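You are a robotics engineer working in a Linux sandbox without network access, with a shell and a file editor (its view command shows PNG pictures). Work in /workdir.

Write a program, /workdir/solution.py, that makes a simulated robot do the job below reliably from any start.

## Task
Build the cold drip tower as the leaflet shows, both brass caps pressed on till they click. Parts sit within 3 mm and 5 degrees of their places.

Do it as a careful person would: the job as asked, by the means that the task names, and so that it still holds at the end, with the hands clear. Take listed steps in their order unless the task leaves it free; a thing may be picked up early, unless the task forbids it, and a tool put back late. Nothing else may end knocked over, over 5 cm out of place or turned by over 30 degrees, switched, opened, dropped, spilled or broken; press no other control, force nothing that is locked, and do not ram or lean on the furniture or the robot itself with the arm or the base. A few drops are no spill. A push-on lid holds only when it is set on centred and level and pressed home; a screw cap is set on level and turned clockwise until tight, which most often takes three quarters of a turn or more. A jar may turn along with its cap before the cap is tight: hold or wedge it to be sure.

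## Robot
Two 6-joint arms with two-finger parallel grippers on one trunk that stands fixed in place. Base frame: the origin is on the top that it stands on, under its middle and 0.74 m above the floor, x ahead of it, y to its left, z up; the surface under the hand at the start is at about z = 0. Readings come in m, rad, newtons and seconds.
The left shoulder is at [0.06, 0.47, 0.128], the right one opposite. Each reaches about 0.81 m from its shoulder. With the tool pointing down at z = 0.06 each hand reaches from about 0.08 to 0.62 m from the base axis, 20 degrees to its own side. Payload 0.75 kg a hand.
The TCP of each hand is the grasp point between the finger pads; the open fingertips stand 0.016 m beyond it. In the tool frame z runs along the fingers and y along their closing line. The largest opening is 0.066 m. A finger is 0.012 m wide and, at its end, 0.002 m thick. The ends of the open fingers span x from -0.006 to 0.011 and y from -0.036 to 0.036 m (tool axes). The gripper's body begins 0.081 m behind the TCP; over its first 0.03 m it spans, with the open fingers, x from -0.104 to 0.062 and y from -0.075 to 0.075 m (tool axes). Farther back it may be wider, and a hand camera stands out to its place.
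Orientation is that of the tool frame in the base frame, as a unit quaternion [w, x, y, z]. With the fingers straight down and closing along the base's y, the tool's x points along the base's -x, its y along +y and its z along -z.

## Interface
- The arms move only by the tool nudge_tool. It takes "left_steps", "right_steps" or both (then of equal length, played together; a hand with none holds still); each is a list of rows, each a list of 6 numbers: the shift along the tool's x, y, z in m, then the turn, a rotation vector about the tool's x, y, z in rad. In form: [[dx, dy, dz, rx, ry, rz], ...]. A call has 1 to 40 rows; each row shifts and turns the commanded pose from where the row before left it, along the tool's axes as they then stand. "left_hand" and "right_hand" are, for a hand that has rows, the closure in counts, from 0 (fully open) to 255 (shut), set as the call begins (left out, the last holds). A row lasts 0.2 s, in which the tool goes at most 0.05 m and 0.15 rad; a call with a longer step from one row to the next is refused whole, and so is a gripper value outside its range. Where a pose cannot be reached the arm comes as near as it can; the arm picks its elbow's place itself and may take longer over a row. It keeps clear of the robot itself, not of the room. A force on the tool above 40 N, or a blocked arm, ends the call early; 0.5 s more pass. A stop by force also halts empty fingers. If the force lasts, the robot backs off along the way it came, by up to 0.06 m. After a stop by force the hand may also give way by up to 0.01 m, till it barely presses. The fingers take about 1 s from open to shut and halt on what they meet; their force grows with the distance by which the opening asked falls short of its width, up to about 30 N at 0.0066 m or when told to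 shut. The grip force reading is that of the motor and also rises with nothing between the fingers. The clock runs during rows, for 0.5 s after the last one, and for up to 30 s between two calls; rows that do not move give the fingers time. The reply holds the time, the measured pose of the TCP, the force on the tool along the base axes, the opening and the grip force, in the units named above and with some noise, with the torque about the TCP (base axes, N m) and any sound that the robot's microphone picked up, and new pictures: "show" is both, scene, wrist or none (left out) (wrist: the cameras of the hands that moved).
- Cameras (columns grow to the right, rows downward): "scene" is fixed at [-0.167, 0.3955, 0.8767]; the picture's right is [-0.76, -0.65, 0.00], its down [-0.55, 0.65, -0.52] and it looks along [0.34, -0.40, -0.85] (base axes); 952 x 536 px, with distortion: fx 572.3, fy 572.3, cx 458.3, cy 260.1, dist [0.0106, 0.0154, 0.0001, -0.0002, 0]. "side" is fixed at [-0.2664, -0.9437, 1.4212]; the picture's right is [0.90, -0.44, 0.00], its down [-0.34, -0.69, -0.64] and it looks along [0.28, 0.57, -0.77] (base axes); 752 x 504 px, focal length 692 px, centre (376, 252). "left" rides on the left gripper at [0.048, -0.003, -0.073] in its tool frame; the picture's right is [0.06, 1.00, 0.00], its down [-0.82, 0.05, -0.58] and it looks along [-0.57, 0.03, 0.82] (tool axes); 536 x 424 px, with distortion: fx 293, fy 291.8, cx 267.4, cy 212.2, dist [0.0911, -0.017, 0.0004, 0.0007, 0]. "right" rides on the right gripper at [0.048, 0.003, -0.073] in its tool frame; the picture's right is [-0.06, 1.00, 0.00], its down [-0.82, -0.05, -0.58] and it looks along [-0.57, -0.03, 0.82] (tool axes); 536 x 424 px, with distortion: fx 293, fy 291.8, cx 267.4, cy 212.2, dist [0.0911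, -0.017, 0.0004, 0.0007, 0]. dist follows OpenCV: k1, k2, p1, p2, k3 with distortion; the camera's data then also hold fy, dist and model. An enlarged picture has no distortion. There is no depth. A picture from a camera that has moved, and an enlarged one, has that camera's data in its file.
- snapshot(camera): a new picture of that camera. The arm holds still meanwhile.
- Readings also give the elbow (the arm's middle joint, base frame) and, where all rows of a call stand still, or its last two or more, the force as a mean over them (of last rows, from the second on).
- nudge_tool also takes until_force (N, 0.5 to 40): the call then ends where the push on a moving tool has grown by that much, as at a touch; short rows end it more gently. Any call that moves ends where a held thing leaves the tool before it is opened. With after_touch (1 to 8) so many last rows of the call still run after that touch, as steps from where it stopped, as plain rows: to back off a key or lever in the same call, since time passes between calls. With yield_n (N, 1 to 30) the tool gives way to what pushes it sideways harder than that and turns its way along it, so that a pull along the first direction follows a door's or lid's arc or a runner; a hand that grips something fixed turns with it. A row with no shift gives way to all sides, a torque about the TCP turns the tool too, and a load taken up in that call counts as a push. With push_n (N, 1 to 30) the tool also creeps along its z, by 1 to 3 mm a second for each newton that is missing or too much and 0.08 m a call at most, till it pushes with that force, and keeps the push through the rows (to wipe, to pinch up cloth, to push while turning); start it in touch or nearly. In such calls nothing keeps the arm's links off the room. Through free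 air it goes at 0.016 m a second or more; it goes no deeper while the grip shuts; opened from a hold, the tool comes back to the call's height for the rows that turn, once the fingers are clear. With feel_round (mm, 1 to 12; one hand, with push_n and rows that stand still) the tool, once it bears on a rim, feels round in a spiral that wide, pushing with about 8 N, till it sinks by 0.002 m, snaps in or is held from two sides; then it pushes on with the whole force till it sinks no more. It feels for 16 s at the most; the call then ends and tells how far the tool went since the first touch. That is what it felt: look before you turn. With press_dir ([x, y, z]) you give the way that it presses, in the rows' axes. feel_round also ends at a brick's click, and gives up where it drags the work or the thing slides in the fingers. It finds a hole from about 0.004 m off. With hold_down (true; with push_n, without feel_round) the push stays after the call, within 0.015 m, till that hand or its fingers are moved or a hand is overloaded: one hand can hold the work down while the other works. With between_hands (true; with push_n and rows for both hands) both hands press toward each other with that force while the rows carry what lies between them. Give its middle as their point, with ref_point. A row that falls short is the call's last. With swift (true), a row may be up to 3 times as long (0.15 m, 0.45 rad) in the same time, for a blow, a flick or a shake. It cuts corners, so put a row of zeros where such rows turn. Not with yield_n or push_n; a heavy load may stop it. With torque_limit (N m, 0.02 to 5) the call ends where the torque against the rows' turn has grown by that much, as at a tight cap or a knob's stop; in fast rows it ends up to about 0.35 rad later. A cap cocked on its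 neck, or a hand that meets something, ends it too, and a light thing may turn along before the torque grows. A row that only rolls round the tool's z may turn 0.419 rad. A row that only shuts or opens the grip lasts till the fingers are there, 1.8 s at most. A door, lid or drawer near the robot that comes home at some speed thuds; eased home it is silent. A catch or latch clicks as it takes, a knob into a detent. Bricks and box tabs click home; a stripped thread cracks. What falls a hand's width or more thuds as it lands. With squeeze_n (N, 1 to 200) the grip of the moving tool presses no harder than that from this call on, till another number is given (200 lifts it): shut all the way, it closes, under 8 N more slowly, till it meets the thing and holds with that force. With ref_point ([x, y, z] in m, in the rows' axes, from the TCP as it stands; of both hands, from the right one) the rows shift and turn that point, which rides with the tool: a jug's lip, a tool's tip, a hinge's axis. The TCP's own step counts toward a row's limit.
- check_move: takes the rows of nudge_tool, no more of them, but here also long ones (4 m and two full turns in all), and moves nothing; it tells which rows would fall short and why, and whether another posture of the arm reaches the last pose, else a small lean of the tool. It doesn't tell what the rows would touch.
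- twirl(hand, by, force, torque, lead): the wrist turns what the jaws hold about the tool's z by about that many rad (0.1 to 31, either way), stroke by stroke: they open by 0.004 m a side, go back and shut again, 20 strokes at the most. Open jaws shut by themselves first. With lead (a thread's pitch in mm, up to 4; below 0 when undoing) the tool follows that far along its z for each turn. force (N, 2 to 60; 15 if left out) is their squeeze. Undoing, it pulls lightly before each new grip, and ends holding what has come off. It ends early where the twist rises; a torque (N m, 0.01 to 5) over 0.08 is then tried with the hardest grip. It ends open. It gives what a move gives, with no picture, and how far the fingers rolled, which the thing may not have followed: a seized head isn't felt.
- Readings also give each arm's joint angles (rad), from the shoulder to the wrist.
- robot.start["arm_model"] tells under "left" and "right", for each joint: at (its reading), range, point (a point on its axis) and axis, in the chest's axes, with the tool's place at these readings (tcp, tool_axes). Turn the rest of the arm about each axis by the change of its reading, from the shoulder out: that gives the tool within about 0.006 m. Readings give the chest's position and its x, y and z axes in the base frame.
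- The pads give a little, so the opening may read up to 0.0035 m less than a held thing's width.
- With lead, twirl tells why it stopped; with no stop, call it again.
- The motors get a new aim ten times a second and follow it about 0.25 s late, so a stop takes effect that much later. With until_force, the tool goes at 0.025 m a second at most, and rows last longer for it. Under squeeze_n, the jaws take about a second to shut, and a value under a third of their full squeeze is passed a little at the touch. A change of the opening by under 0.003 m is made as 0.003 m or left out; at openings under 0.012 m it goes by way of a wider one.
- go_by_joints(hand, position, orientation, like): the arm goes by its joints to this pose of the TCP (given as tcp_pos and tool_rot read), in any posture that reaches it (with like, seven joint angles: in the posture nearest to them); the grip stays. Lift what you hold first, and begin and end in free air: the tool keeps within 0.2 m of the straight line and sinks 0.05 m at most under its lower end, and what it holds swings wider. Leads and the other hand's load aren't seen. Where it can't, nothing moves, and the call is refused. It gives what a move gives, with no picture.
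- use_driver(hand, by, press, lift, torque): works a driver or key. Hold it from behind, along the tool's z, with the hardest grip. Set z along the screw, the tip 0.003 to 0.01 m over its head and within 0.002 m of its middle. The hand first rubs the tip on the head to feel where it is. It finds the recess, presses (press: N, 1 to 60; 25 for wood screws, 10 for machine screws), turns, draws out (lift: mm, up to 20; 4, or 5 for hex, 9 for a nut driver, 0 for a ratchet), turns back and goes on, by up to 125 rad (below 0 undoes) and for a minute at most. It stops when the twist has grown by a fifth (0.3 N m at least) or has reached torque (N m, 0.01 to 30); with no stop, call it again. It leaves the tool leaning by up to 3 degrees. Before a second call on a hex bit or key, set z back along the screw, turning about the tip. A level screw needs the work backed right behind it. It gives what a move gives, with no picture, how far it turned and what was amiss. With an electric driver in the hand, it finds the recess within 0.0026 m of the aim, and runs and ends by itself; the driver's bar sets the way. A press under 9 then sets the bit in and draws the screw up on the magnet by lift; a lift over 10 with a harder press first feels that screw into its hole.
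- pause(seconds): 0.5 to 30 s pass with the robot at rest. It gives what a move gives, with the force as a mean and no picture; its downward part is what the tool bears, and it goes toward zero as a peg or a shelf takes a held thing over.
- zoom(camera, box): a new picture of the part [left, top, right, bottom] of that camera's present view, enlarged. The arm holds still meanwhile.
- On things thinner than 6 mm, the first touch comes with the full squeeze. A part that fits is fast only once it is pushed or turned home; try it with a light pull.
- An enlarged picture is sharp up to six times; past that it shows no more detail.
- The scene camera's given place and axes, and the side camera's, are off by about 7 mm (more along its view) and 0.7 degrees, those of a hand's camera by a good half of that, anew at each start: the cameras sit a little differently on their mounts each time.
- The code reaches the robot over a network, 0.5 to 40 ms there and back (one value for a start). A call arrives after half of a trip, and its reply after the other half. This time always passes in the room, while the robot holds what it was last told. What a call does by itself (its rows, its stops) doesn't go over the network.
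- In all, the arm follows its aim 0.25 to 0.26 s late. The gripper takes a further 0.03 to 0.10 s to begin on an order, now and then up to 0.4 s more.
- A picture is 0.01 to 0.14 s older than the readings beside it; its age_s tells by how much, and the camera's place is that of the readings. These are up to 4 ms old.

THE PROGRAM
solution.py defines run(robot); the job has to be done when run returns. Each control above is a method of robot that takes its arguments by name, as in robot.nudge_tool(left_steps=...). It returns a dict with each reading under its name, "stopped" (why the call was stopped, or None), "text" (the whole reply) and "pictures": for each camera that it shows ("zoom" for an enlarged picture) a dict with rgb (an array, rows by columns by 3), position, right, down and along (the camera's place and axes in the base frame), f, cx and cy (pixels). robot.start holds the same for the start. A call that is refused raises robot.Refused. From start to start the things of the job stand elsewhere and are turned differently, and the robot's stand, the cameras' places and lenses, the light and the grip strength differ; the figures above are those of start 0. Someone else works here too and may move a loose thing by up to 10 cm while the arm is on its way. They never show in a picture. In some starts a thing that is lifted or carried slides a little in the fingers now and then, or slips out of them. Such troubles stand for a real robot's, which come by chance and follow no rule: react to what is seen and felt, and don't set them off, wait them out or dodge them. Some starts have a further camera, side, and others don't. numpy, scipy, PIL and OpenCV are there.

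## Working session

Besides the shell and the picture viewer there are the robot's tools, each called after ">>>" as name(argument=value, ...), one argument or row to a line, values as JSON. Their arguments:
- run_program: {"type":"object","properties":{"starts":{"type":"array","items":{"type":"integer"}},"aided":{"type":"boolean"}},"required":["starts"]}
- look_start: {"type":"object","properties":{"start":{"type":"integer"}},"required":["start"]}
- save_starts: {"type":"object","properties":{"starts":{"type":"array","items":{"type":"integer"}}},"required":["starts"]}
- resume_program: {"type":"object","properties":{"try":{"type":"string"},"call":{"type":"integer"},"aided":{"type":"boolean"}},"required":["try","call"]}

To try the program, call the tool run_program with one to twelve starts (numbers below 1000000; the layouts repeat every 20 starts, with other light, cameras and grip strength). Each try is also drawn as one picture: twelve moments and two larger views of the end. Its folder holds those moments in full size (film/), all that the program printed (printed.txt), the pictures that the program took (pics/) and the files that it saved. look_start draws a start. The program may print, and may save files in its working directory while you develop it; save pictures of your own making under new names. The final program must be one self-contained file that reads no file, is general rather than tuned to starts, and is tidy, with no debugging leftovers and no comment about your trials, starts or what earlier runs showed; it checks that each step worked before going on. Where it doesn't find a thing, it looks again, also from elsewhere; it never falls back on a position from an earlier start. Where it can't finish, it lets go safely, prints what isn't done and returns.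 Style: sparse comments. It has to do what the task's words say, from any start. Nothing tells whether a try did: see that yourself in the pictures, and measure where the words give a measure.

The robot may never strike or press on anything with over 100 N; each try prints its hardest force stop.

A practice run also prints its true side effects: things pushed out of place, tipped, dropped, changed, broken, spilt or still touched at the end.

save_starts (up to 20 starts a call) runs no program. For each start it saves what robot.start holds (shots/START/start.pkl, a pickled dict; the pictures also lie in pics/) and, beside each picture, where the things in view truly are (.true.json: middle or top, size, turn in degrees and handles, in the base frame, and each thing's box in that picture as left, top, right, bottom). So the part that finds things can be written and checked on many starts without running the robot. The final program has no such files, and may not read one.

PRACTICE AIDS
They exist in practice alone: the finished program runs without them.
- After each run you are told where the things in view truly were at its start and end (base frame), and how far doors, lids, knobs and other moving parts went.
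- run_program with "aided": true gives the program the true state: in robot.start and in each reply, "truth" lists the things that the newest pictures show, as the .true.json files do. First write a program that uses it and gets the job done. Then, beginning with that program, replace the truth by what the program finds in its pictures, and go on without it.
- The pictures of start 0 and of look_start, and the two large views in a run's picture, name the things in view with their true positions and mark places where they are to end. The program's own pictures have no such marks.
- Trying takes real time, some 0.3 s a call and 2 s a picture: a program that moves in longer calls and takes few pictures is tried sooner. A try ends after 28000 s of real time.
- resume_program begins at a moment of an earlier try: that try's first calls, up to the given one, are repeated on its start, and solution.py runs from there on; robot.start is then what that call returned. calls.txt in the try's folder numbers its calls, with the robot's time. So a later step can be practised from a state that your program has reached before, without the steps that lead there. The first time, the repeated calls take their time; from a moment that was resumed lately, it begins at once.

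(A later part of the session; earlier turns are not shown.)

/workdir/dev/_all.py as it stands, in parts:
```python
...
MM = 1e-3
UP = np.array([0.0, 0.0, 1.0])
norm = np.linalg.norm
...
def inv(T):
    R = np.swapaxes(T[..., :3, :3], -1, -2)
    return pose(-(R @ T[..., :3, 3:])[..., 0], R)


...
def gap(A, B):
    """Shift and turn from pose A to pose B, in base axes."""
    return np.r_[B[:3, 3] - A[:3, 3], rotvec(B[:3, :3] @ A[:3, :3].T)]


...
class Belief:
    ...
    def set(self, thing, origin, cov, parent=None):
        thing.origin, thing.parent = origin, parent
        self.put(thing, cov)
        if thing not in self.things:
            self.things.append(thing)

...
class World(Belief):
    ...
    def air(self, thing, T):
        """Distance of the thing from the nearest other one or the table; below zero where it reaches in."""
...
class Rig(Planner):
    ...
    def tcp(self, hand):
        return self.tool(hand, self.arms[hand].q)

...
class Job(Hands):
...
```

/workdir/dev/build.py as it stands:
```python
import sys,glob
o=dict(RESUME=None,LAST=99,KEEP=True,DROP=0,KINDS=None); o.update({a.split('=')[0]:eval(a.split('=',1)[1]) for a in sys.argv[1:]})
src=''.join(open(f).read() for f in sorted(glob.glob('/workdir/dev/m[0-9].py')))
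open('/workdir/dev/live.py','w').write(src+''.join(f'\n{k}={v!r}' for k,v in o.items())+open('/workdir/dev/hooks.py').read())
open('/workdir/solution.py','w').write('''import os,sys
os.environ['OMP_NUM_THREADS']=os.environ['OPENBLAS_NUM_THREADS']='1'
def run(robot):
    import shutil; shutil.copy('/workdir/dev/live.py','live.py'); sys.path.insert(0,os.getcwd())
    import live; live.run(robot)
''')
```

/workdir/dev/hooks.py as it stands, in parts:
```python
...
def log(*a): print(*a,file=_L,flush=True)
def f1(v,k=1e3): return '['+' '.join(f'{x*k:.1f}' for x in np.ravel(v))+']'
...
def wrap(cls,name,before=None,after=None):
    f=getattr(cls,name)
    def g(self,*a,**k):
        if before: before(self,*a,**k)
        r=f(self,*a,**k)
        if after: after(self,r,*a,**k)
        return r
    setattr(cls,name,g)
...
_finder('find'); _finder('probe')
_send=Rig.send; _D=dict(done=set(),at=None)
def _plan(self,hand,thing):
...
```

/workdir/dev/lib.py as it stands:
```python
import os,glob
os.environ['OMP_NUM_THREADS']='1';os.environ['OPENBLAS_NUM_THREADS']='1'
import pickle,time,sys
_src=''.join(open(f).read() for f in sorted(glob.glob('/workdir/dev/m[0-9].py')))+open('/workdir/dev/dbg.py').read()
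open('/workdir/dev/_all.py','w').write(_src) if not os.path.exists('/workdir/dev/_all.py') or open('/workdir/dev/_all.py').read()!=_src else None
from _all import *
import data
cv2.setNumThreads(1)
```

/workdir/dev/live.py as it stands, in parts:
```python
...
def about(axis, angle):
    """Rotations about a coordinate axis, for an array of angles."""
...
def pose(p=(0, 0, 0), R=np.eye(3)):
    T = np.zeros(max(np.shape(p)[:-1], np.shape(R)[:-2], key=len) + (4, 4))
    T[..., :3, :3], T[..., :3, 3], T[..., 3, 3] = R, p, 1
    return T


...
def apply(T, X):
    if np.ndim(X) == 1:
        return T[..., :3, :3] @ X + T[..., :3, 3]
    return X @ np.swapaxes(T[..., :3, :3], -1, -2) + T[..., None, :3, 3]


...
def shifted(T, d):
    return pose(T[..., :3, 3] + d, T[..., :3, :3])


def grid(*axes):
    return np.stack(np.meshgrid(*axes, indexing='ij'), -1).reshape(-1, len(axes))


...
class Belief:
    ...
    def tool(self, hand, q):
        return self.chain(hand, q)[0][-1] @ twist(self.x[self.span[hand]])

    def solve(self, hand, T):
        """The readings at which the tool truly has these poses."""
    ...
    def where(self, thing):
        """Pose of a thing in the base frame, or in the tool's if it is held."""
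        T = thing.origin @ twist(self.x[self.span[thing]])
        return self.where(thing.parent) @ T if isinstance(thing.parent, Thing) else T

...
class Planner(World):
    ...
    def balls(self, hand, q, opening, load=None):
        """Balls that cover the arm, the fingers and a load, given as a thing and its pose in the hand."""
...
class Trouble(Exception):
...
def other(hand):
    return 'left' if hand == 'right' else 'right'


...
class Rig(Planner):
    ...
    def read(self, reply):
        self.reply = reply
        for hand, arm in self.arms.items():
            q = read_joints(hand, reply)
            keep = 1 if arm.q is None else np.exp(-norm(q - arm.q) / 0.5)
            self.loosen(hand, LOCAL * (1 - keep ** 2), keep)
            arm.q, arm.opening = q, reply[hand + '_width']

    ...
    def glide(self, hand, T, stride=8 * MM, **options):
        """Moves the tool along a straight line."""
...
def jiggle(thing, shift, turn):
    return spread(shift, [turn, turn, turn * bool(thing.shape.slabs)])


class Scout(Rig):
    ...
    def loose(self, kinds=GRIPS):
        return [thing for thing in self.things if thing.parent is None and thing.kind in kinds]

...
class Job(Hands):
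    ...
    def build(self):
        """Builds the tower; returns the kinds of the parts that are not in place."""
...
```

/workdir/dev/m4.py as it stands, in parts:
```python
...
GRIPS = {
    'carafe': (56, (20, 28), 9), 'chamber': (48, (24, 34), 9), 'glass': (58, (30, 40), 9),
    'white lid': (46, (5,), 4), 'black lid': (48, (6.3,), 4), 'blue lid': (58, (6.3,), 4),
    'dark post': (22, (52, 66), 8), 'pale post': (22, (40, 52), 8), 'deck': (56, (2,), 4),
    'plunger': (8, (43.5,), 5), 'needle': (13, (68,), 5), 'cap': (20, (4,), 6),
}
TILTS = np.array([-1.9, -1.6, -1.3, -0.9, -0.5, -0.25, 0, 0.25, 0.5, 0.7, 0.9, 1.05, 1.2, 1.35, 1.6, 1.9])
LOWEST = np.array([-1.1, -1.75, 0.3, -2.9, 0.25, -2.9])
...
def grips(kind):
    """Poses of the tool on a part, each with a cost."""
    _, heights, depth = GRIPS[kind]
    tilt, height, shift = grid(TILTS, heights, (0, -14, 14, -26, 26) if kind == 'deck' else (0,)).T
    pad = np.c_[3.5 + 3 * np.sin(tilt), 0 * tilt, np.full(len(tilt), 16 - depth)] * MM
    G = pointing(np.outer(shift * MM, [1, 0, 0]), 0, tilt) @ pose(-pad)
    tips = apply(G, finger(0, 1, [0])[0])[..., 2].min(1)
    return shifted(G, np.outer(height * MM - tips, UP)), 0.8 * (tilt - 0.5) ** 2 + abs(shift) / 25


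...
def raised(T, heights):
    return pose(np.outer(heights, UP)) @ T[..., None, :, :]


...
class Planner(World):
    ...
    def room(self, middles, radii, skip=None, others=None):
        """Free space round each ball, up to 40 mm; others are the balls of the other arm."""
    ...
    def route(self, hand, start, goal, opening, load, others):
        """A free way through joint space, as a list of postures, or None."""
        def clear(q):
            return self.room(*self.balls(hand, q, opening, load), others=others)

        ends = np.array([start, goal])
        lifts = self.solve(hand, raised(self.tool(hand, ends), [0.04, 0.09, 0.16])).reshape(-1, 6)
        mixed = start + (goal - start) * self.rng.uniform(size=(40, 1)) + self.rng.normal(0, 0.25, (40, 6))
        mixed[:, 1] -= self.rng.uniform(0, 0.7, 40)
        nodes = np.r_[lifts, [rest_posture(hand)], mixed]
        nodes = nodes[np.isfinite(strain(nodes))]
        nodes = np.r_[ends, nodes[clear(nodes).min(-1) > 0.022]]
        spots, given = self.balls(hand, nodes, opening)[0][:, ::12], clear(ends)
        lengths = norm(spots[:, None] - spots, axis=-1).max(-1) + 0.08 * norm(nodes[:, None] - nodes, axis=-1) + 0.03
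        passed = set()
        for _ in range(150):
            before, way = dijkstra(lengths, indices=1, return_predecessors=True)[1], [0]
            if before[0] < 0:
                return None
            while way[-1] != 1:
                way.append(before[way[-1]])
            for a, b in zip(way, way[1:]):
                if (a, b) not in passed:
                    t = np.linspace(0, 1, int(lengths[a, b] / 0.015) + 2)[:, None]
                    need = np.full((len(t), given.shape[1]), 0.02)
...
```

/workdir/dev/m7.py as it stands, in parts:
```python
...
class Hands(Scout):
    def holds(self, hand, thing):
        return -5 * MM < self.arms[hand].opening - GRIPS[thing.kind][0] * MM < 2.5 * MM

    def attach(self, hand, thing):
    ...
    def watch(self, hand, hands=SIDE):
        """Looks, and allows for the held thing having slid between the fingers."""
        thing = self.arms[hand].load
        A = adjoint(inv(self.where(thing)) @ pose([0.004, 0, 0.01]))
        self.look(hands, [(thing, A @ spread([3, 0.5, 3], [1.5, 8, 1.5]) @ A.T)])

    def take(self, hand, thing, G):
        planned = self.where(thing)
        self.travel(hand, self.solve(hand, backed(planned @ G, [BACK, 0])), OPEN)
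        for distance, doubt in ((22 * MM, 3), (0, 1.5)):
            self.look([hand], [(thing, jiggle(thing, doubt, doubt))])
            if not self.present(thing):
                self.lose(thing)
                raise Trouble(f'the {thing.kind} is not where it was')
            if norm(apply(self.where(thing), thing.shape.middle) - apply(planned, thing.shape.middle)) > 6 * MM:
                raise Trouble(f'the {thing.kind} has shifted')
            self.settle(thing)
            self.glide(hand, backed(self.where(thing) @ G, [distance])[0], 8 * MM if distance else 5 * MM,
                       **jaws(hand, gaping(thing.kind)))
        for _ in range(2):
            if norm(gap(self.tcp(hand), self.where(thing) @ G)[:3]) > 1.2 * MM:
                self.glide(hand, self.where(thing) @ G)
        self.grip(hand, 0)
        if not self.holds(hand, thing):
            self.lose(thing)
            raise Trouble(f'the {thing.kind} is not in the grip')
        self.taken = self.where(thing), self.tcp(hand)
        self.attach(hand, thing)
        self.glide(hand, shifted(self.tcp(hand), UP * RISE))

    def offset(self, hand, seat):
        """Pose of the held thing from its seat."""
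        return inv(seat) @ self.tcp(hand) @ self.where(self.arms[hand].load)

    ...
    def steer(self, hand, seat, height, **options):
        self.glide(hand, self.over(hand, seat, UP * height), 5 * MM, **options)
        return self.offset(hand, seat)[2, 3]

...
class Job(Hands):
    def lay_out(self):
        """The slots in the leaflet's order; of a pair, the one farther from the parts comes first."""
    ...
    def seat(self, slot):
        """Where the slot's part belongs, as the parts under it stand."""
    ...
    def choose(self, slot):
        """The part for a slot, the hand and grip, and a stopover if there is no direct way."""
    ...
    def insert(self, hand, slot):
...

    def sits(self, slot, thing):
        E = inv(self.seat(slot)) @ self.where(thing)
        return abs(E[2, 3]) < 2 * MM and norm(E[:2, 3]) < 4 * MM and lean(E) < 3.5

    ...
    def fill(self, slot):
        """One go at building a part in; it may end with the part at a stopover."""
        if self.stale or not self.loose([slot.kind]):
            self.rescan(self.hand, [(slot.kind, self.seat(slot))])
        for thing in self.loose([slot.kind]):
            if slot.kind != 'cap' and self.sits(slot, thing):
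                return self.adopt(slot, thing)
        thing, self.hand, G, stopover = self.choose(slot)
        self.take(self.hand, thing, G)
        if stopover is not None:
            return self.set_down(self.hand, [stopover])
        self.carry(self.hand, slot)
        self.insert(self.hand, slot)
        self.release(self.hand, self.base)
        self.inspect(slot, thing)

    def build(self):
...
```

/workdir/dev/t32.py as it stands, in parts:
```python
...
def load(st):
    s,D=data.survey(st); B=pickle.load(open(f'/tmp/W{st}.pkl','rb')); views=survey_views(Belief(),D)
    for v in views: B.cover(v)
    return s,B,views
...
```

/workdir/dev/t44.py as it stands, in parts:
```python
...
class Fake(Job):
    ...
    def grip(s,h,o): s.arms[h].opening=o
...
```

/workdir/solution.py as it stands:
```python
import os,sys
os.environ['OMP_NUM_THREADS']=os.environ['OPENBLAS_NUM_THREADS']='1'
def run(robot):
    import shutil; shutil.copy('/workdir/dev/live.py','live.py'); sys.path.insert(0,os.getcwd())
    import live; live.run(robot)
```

View /workdir/v/a.png

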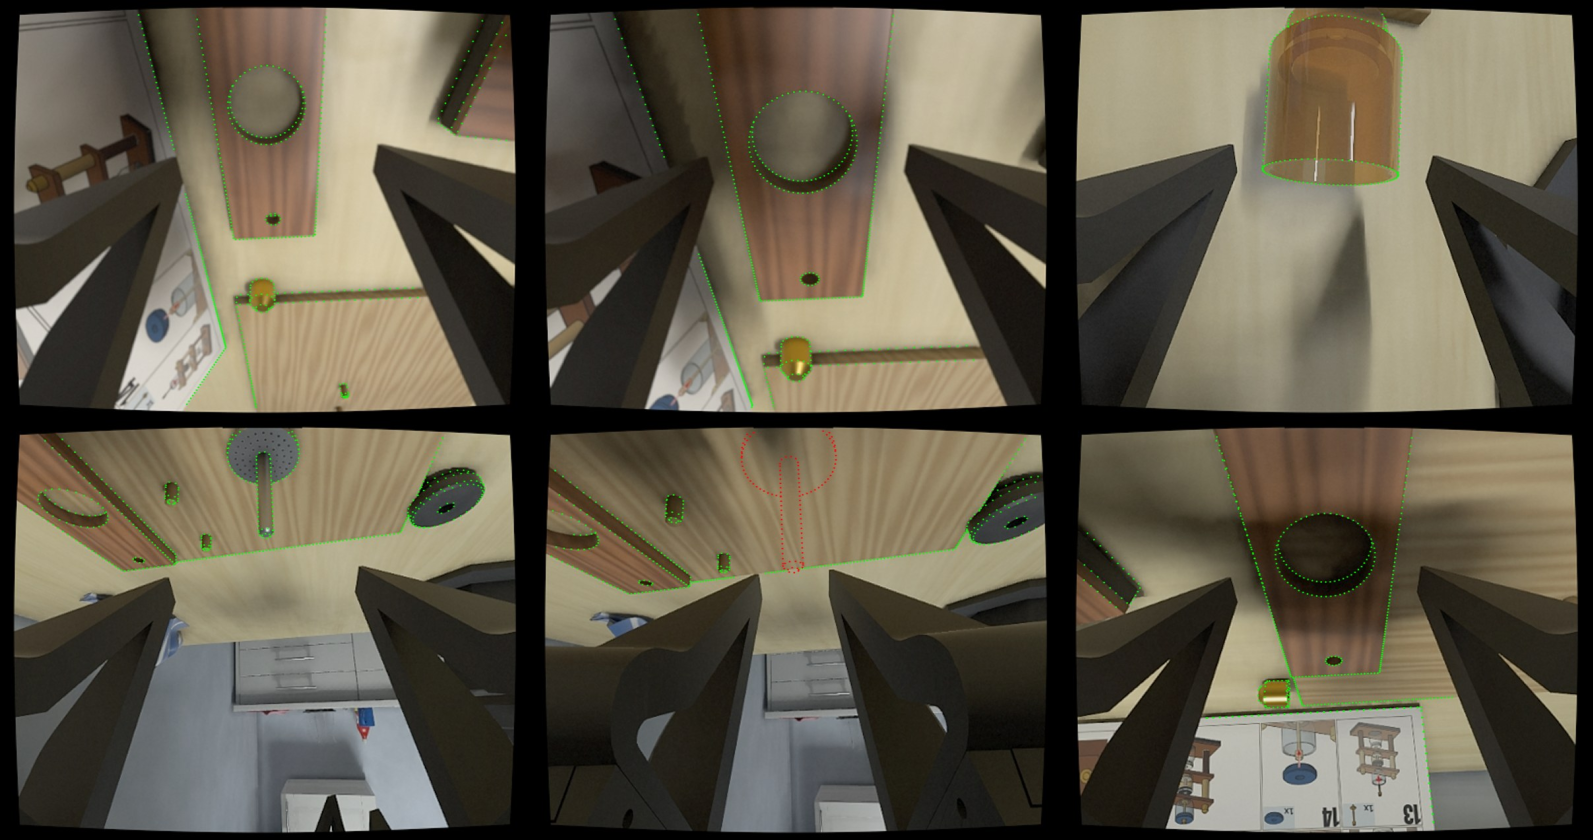

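```bash
cd /workdir/dev; mkdir -p bak2; cp m?.py bak2/; python3 - <<'E'
s=open('m4.py').read()
s=s.replace("""TILTS = np""","""# Further heights, for a part that lies in a tight spot
SPARE = {'dark post': (4, 28), 'pale post': (4, 22), 'plunger': (14, 29), 'needle': (18, 36, 52),
         'carafe': (4,), 'chamber': (13, 43), 'glass': (22, 49)}
TILTS = np""")
s=s.replace("""    tilt, height, shift = grid(TILTS, heights, (0, -14, 14, -26, 26) if kind == 'deck' else (0,)).T
""","""    shifts = (0, -14, 14, -26, 26, -44, 44, -62, 62) if kind == 'deck' else (0,)
    tilt, height, shift = grid(TILTS, heights + SPARE.get(kind, ()), shifts).T
""")
s=s.replace("""    return shifted(G, np.outer(height * MM - tips, UP)), 0.8 * (tilt - 0.5) ** 2 + abs(shift) / 25
""","""    cost = 0.8 * (tilt - 0.5) ** 2 + abs(shift) / 25 + 5 * (~np.isin(height, heights) | (abs(shift) > 30))
    return shifted(G, np.outer(height * MM - tips, UP)), cost
""")
open('m4.py','w').write(s)
s=open('m7.py').read()
s=s.replace("""        return -5 * MM < self.arms[hand].opening - GRIPS[thing.kind][0] * MM < 2.5 * MM
""","""        return -(10 if thing.kind == 'needle' else 5) < self.arms[hand].opening / MM - GRIPS[thing.kind][0] < 2.5
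""")
s=s.replace("""        for _ in range(2):
            if norm(gap(self.tcp(hand), self.where(thing) @ G)[:3]) > 1.2 * MM:
                self.glide(hand, self.where(thing) @ G)
        self.grip(hand, 0)
""","""        for allowed in (1.2, 1.2, 2, 3.5):
            if norm(gap(self.tcp(hand), self.where(thing) @ G)[:3]) < allowed * MM:
                break
            self.glide(hand, self.where(thing) @ G)
        else:
            raise Trouble(f'the hand does not get to the {thing.kind}')
        self.grip(hand, 0)
""")
s=s.replace("""    def sits(self, slot, thing):""","""    def centre(self, hand, slot):
        \"\"\"Slides a vessel, which has play in its deck, onto the tower's axis.\"\"\"
        self.watch(hand)
        place = self.where(self.base) @ pose(slot.spot)
        for _ in range(3):
            if norm(self.offset(hand, place)[:2, 3]) > 0.7 * MM:
                self.steer(hand, place, 0.3 * MM)

    def sits(self, slot, thing):""")
s=s.replace("""        self.insert(self.hand, slot)
""","""        self.insert(self.hand, slot)
        if slot.kind in ('chamber', 'glass'):
            self.centre(self.hand, slot)
""")
open('m7.py','w').write(s)
E
cat > t59.py <<'E'
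# feasibility of fallen parts
from t44 import *
import collections
rng=np.random.default_rng(int(sys.argv[1])); N=int(sys.argv[2]); R=collections.defaultdict(list); kinds=sys.argv[3:]
def fallen(J,t,way):
    sh=t.shape
    for _ in range(500):
        if way=='up': Rm=about(2,rng.uniform(0,6.3))
        elif way=='down': Rm=about(0,np.pi)
        else: Rm=about(2,rng.uniform(0,6.3))@about(1,np.pi/2+{'plunger':np.radians(18),'needle':np.radians(4.5)}.get(t.kind,0))
        b=J.where(J.base)[:3,3]; T=pose([b[0]+rng.normal(0,.08),b[1]+rng.normal(0,.14),0],Rm)@pose(-sh.middle)
        T=shifted(T,UP*(-apply(T,sh.skin)[:,2].min()))
        if J.air(t,shifted(T,UP*2*MM))<1*MM: T=shifted(T,UP*10*MM)
        if J.air(t,shifted(T,UP*2*MM))>1*MM and J.room(apply(T,sh.skin)+UP*2*MM,0,t).min()>0: return T
for n in range(N):
  for kind,way in [('deck','up'),('dark post','side'),('pale post','side'),('plunger','side'),('needle','side'),('cap','side'),('cap','down'),('glass','side'),('glass','down'),('chamber','side'),('chamber','down'),('carafe','side'),('white lid','up'),('blue lid','up'),('black lid','down')]:
    if kinds and kind.split()[-1] not in kinds: continue
    J=Fake(pickle.load(open(f'/tmp/W{rng.integers(20,40)}.pkl','rb'))); J.slots=J.lay_out(); last=max(k for k,s in enumerate(J.slots) if s.kind==kind)
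    for s in J.slots[:last]:
        t=J.loose([s.kind])[0]; J.set(t,inv(J.where(J.base))@J.seat(s),jiggle(t,1,1),J.base); s.thing=t
    s=J.slots[last]; t=J.loose([kind])[0]; T=fallen(J,t,way); J.set(t,T,jiggle(t,1,1)); t0=time.time()
    try:
        _,h,G,so=J.choose(s); r='d' if so is None else 's'
    except Trouble: r='X'
    R[kind,way].append(r+(str((apply(inv(J.where(J.base))@T,t.shape.middle)[:2]*1e3).round().astype(int).tolist()).replace(' ','') if r=='X' and way!='down' else ''))
for k,v in R.items(): print(k,' '.join(v))
E
(timeout 560 python3 t59.py 1 4 > /tmp/o1 2>&1 & timeout 560 python3 t59.py 2 4 > /tmp/o2 2>&1; wait); paste /tmp/o1 /tmp/o2
```

```text
	Traceback (most recent call last):
	  File "/workdir/dev/t59.py", line 2, in <module>
	    from t44 import *
	  File "/workdir/dev/t44.py", line 2, in <module>
	    from lib import *
	  File "/workdir/dev/lib.py", line 8, in <module>
	    cv2.setNumThreads(1)
	    ^^^
	NameError: name 'cv2' is not defined
```

```bash
cd /workdir/dev; python3 -c "import lib"; python3 - <<'E'
s=open('t59.py').read()
s=s.replace("for k,v in R.items(): print(k,' '.join(v))","    print(kind,way,R[kind,way][-1],round(time.time()-t0),flush=True)")
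open('t59.py','w').write(s)
E
(timeout 540 python3 t59.py 1 6 > /tmp/o1 2>&1 & timeout 540 python3 t59.py 2 6 > /tmp/o2 2>&1; wait); cat /tmp/o1 /tmp/o2 | awk '{k=$1" "$2; if(NF==5)k=k" "$3; a[k]=a[k]" "$(NF-1)":"$NF} END{for(k in a)print k,a[k]}' | sort
```

```text
black lid down  X:23 X:15 X:14 X:21
blue lid up  d:0 d:0 d:0 d:0
cap down  X:19 X:16 X:12 X:18 X:18
cap side  X[57,-88]:22 s:10 d:0 d:0 s:38
carafe side  d:1 d:1 d:1 d:1
chamber down  X:50 s:21 s:18 X:56
chamber side  X[-204,68]:50 d:1 d:0 d:0
dark post side  s:21 d:1 d:1 d:1 s:21 d:1
deck up  d:0 d:0 d:0 d:0 d:0 d:0
glass down  X:71 s:15 X:36 X:83
glass side  d:1 d:1 d:0 d:1
needle side  d:1 d:1 s:15 d:1 s:16
pale post side  X[-80,94]:130 d:1 d:1 d:1 d:1 X[-165,-18]:57
plunger side  s:16 s:8 s:12 s:28 s:17 s:25
white lid up  d:0 d:0 d:0 d:0
```

```bash
cd /workdir/dev; python3 - <<'E'
s=open('hooks.py').read()
s=s.replace("_send=Rig.send;","wrap(Job,'centre',after=lambda s,r,h,slot:log('   centred',f1(s.offset(h,s.where(s.base)@pose(slot.spot))[:3,3])))\nwrap(Job,'review',after=lambda s,r:log('FINAL',' '.join(f'{x.kind[:5]}{f1(s.where(x.thing)[:2,3]-apply(s.where(s.base),x.spot)[:2])}' for x in s.slots if x.thing and not x.spot[0])))\n_send=Rig.send;")
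open('hooks.py','w').write(s)
E
python3 -c "import lib"; (timeout 540 python3 t44.py 20 21 22 23 24 25 26 27 28 29 > /tmp/o1 2>&1 & timeout 540 python3 t44.py 30 31 32 33 34 35 36 37 38 39 > /tmp/o2 2>&1; wait); cat /tmp/o1 /tmp/o2 | sed 's/0\././g'; python3 build.py KEEP=False
```

```text
20 caraL.5 whitL.5 darkL.3 darkL.7 deckR.3 chamL.5 plunR.7 blacL.5 paleR.3 paleR.5 deckL.5 >[224,60,]0 deckR.0 capR.5 capR.7 glasR.3 needR.5 blueR.5 [] 1643 30
21 caraL.3 whitL.5 darkL.5 darkL.5 deckL.5 chamL.3 plunL.5 blacL.3 paleR.5 paleR.3 deckR.2 capR.5 capL1.6 >[138,202,]90 capL1.0 glasR.5 needR.5 blueR.5 [] 1538 33
22 caraL.3 whitR.5 darkL.5 darkL.5 deckL.3 chamL.9 plunL.5 blacL.5 paleR.5 paleR.2 deckR.5 capR.5 capL1.4 glasR.3 needR.5 blueR.5 [] 1535 21
23 caraL.3 whitR.5 darkL.5 darkL.3 deckR.5 chamL.9 plunL.5 blacL.5 paleR.2 paleR.3 deckL.5 capL.5 capR.5 glasR.5 needR.7 blueR.5 [] 1484 21
24 caraL.3 whitL.5 darkL.2 darkL.2 deckR.5 chamL.9 plunL.3 blacL.2 paleR.5 paleR.3 deckL.3 capL.5 capR.5 glasR.5 needR.7 blueR.5 [] 1470 23
25 caraL.3 whitR.5 darkL.5 darkL.2 deckR.3 chamL.9 plunL.5 blacL.5 paleR.5 paleR.2 deckL.5 capL.5 capR.5 glasR.5 needR.5 blueR.5 [] 1487 21
26 caraL.5 whitR.5 darkL.5 darkL.5 deckR-.2 chamL.5 plunR.7 blacL.5 paleR.3 paleR.2 deckL.3 >[300,52,]0 deckR.3 capR.3 capR1.0 glasR.3 needR.5 blueR.5 [] 1572 25
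27 caraL.2 whitL.2 darkL.5 darkL.3 deckR.7 chamL.3 plunL.5 blacL.5 paleR.3 paleR.3 deckL.5 capL.5 capR.5 glasR.5 needR.5 blueR.5 [] 1403 22
28 caraL.3 whitL.3 darkL.3 darkL.3 deckR.5 chamL-.5 plunL.3 blacL.5 paleR.5 paleR.3 deckL.3 capR.5 capL.3 glasR.5 needR.7 blueR.5 [] 1428 20
29 caraL.2 whitL.3 darkL.5 darkL.3 deckL.5 chamL.9 plunL.5 blacL.5 paleR.3 paleR.3 deckR.2 capR.3 capL.5 glasR.3 needR.5 blueR.5 [] 1408 15
30 caraL.2 whitL.5 darkL.5 darkL.3 deckR.7 chamL.3 plunL.5 blacL.5 paleR.3 paleR.3 deckL.5 capL.5 capR.5 glasR.5 needR.5 blueR.5 [] 1397 24
31 caraL.3 whitL.5 darkL.5 darkL.2 deckL.5 chamL.3 plunL.5 blacL.5 paleR.5 paleR.3 deckR.5 capR.5 capL1.4 glasR.5 needR.5 blueR.5 [] 1357 20
32 caraL.3 whitL.3 darkL.3 darkL.3 deckR.2 chamL.9 plunL.5 blacL.5 paleR.5 paleR.3 deckL.5 capR.5 capL.3 glasR.7 needR.7 blueR.5 [] 1540 21
33 caraL.3 whitL.2 darkL.2 darkL.5 deckR.3 chamL.3 plunL.3 blacL.5 paleR.5 paleR.5 deckL.2 capR.5 capL1.4 glasR.5 needR.7 blueR.5 [] 1482 16
34 caraL.3 whitL.5 darkL.3 darkL.2 deckL.3 chamL.9 plunL.2 blacL.5 paleR.5 paleR.3 deckR.5 capL.2 capR.3 glasR.5 needR.5 blueR.5 [] 1398 14
35 caraL.5 whitL.3 darkL.5 darkL.3 deckL.5 chamL.5 plunL.5 blacL.5 paleR.3 paleR.3 deckR.5 capR.5 capL.5 glasR.5 needR.5 blueR.5 [] 1339 19
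36 caraL.3 whitR.5 darkL.5 darkL.5 deckR.2 chamL.5 plunL.5 blacL.5 paleR.3 paleR.3 deckL.3 >[281,43,]0 deckR.3 capR.5 capL.5 glasL.9 <glass: the left arm finds no free way> >[143,-44,]0 glasL.7 needR.5 blueR.5 [] 1607 34
37 caraL.3 whitL.3 darkL.5 darkL.3 deckR.7 chamL.3 plunL.5 blacL.5 paleR.5 paleR.3 deckL.5 capL.5 capR.9 glasR.5 needR.7 blueR.5 [] 1426 21
38 caraL.3 whitL.3 darkL.3 darkL.3 deckL.3 chamL.3 plunL.3 blacL.5 paleR.5 paleR.3 deckR.5 capL.5 capR.5 glasL1.0 <glass: the left arm finds no free way> >[133,23,]0 glasL1.2 needR.7 blueR.5 [] 1527 27
39 caraL.3 whitL.3 darkL.5 darkL.3 deckL.2 chamL.2 plunL.5 blacL.5 paleR.5 paleR.3 deckR.5 capL.5 capR.5 glasR.5 needR.7 blueR.5 [] 1343 17
```

```bash
cd /workdir/dev; cat > t60.py <<'E'
from t44 import *
class F2(Fake):
    def route(s,hand,a,b,opening,load,others):
        r=Job.route(s,hand,a,b,opening,load,others)
        if r is None:
            c=s.room(*s.balls(hand,np.array([a,b]),opening,load),others=others); c0=s.room(*s.balls(hand,np.array([a,b]),opening,load))
            print(hand,load and load[0].kind,a.round(2),b.round(2),(c.min(1)*1e3).round(),c.argmin(1),(c0.min(1)*1e3).round(),s.tool(hand,a)[:3,3].round(3),s.tool(hand,b)[:3,3].round(3),s.arms[other(hand)].q.round(1))
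        return r
for st in (36,38):
    J=F2(pickle.load(open(f'/tmp/W{st}.pkl','rb'))); print(st,J.where(J.base)[:3,3].round(3),J.build())
E
python3 t60.py
```

```text
right deck [ 1.24  0.74  1.02 -0.23  1.33  1.33] [ 1.08  0.29  1.07 -0.21  1.69  1.11] [22. 27.] [190 124] [29. 38.] [0.28 0.04 0.06] [ 0.31 -0.09  0.27] [ 0.7  0.5  0.9  0.8  1.5 -1.3]
right deck [ 1.24  0.74  1.02 -0.23  1.33  1.33] [ 1.08  0.29  1.07 -0.21  1.69  1.11] [22. 27.] [190 124] [29. 38.] [0.28 0.04 0.06] [ 0.31 -0.09  0.27] [ 0.7  0.5  0.9  0.8  1.5 -1.3]
left glass [ 1.17  0.39  1.76  1.11  0.8  -1.7 ] [ 1.11  0.33  1.17  0.23  0.77 -0.28] [12. 21.] [ 30 130] [12. 38.] [ 0.14 -0.04  0.1 ] [ 0.31 -0.08  0.29] [ 1.2 -0.4  2.1 -0.5  0.7  0.7]
left glass [ 1.17  0.39  1.76  1.11  0.8  -1.7 ] [ 1.11  0.33  1.17  0.23  0.77 -0.28] [12. 21.] [ 30 130] [12. 38.] [ 0.14 -0.04  0.1 ] [ 0.31 -0.08  0.29] [ 1.2 -0.4  2.1 -0.5  0.7  0.7]
left glass [ 1.17  0.39  1.76  1.11  0.8  -1.7 ] [ 1.11  0.33  1.17  0.23  0.77 -0.28] [12. 38.] [30 91] [12. 38.] [ 0.14 -0.04  0.1 ] [ 0.31 -0.08  0.29] [ 0.6 -0.4  1.9 -0.   1.6  0. ]
left glass [ 1.17  0.39  1.76  1.11  0.8  -1.7 ] [ 1.11  0.33  1.17  0.23  0.77 -0.28] [12. 38.] [30 91] [12. 38.] [ 0.14 -0.04  0.1 ] [ 0.31 -0.08  0.29] [ 0.6 -0.4  1.9 -0.   1.6  0. ]
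left glass [ 1.17  0.39  1.76  1.11  0.8  -1.7 ] [ 1.11  0.33  1.17  0.23  0.77 -0.28] [12. 38.] [30 91] [12. 38.] [ 0.14 -0.04  0.1 ] [ 0.31 -0.08  0.29] [ 0.6 -0.4  1.9 -0.   1.6  0. ]
left glass [ 1.17  0.39  1.76  1.11  0.8  -1.7 ] [ 1.11  0.33  1.17  0.23  0.77 -0.28] [12. 38.] [30 91] [12. 38.] [ 0.14 -0.04  0.1 ] [ 0.31 -0.08  0.29] [ 0.6 -0.4  1.9 -0.   1.6  0. ]
left glass [ 1.27  0.33  1.74  0.72  0.65 -1.17] [ 1.19  0.47  0.84 -0.11  1.13  0.17] [11. 18.] [184  83] [11. 38.] [ 0.14 -0.04  0.1 ] [ 0.31 -0.08  0.29] [ 0.9 -0.4  2.1  0.2  0.6 -0.2]
36 [ 0.31 -0.09  0.  ] []
left glass [ 1.14  0.19  2.19  1.64  0.68 -2.24] [ 0.87  0.13  1.55  0.94  0.89 -1.27] [10.  5.] [ 34 105] [10. 38.] [0.13 0.03 0.1 ] [0.29 0.01 0.29] [ 0.8  0.4  1.1  0.5  1.5 -1.3]
left glass [ 1.14  0.19  2.19  1.64  0.68 -2.24] [ 0.87  0.13  1.55  0.94  0.89 -1.27] [10.  5.] [ 34 105] [10. 38.] [0.13 0.03 0.1 ] [0.29 0.01 0.29] [ 0.8  0.4  1.1  0.5  1.5 -1.3]
left glass [ 1.14  0.19  2.19  1.64  0.68 -2.24] [ 0.87  0.13  1.55  0.94  0.89 -1.27] [10. 38.] [34 90] [10. 38.] [0.13 0.03 0.1 ] [0.29 0.01 0.29] [ 0.6 -0.4  1.9 -0.   1.6  0. ]
left glass [ 1.14  0.19  2.19  1.64  0.68 -2.24] [ 0.87  0.13  1.55  0.94  0.89 -1.27] [10. 38.] [34 90] [10. 38.] [0.13 0.03 0.1 ] [0.29 0.01 0.29] [ 0.6 -0.4  1.9 -0.   1.6  0. ]
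left glass [ 1.14  0.19  2.19  1.64  0.68 -2.24] [ 0.87  0.13  1.55  0.94  0.89 -1.27] [10. 38.] [34 90] [10. 38.] [0.13 0.03 0.1 ] [0.29 0.01 0.29] [ 0.6 -0.4  1.9 -0.   1.6  0. ]
left glass [ 1.14  0.19  2.19  1.64  0.68 -2.24] [ 0.87  0.13  1.55  0.94  0.89 -1.27] [10. 38.] [34 90] [10. 38.] [0.13 0.03 0.1 ] [0.29 0.01 0.29] [ 0.6 -0.4  1.9 -0.   1.6  0. ]
left glass [ 1.13  0.23  2.28  1.99  0.79 -2.54] [ 0.76  0.43  1.2   1.16  1.46 -1.6 ] [14. 19.] [ 28 149] [14. 38.] [0.14 0.03 0.09] [0.3  0.01 0.29] [ 0.7  0.1  1.6  0.8  1.1 -1.4]
38 [0.29 0.   0.  ] []
```

```bash
cd /workdir/dev; python3 - <<'E'
s=open('m4.py').read()
s=s.replace("""        lifts = self.solve(hand, raised(self.tool(hand, ends), [0.04, 0.09, 0.16])).reshape(-1, 6)
""","""        drifts = np.r_[np.zeros((3, 2)), self.rng.normal(0, 0.035, (20, 2))]
        moves = pose(np.c_[drifts, np.r_[0.04, 0.09, 0.16, self.rng.uniform(0.04, 0.24, 20)]])
        lifts = self.solve(hand, moves @ self.tool(hand, ends)[:, None]).reshape(-1, 6)
""").replace("for _ in range(150):\n            before","for _ in range(400):\n            before")
open('m4.py','w').write(s)
E
time python3 t60.py | cut -c1-100
```

```text
left glass [ 1.17  0.39  1.76  1.11  0.8  -1.7 ] [ 1.11  0.33  1.17  0.23  0.77 -0.28] [12. 21.] [ 3
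left glass [ 1.17  0.39  1.76  1.11  0.8  -1.7 ] [ 1.11  0.33  1.17  0.23  0.77 -0.28] [12. 21.] [ 3
left glass [ 1.17  0.39  1.76  1.11  0.8  -1.7 ] [ 1.11  0.33  1.17  0.23  0.77 -0.28] [12. 38.] [30
left glass [ 1.17  0.39  1.76  1.11  0.8  -1.7 ] [ 1.11  0.33  1.17  0.23  0.77 -0.28] [12. 38.] [30
36 [ 0.31 -0.09  0.  ] []
38 [0.29 0.   0.  ] []
real	0m52.673s
user	0m51.347s
sys	0m1.231s
```

```bash
cd /workdir/dev; python3 build.py KEEP=True; df -h /workdir | tail -1; du -sh /workdir/runs
```

```text
/dev/vda        252G  8.8G   73G  11% /
6.7G	/workdir/runs
```

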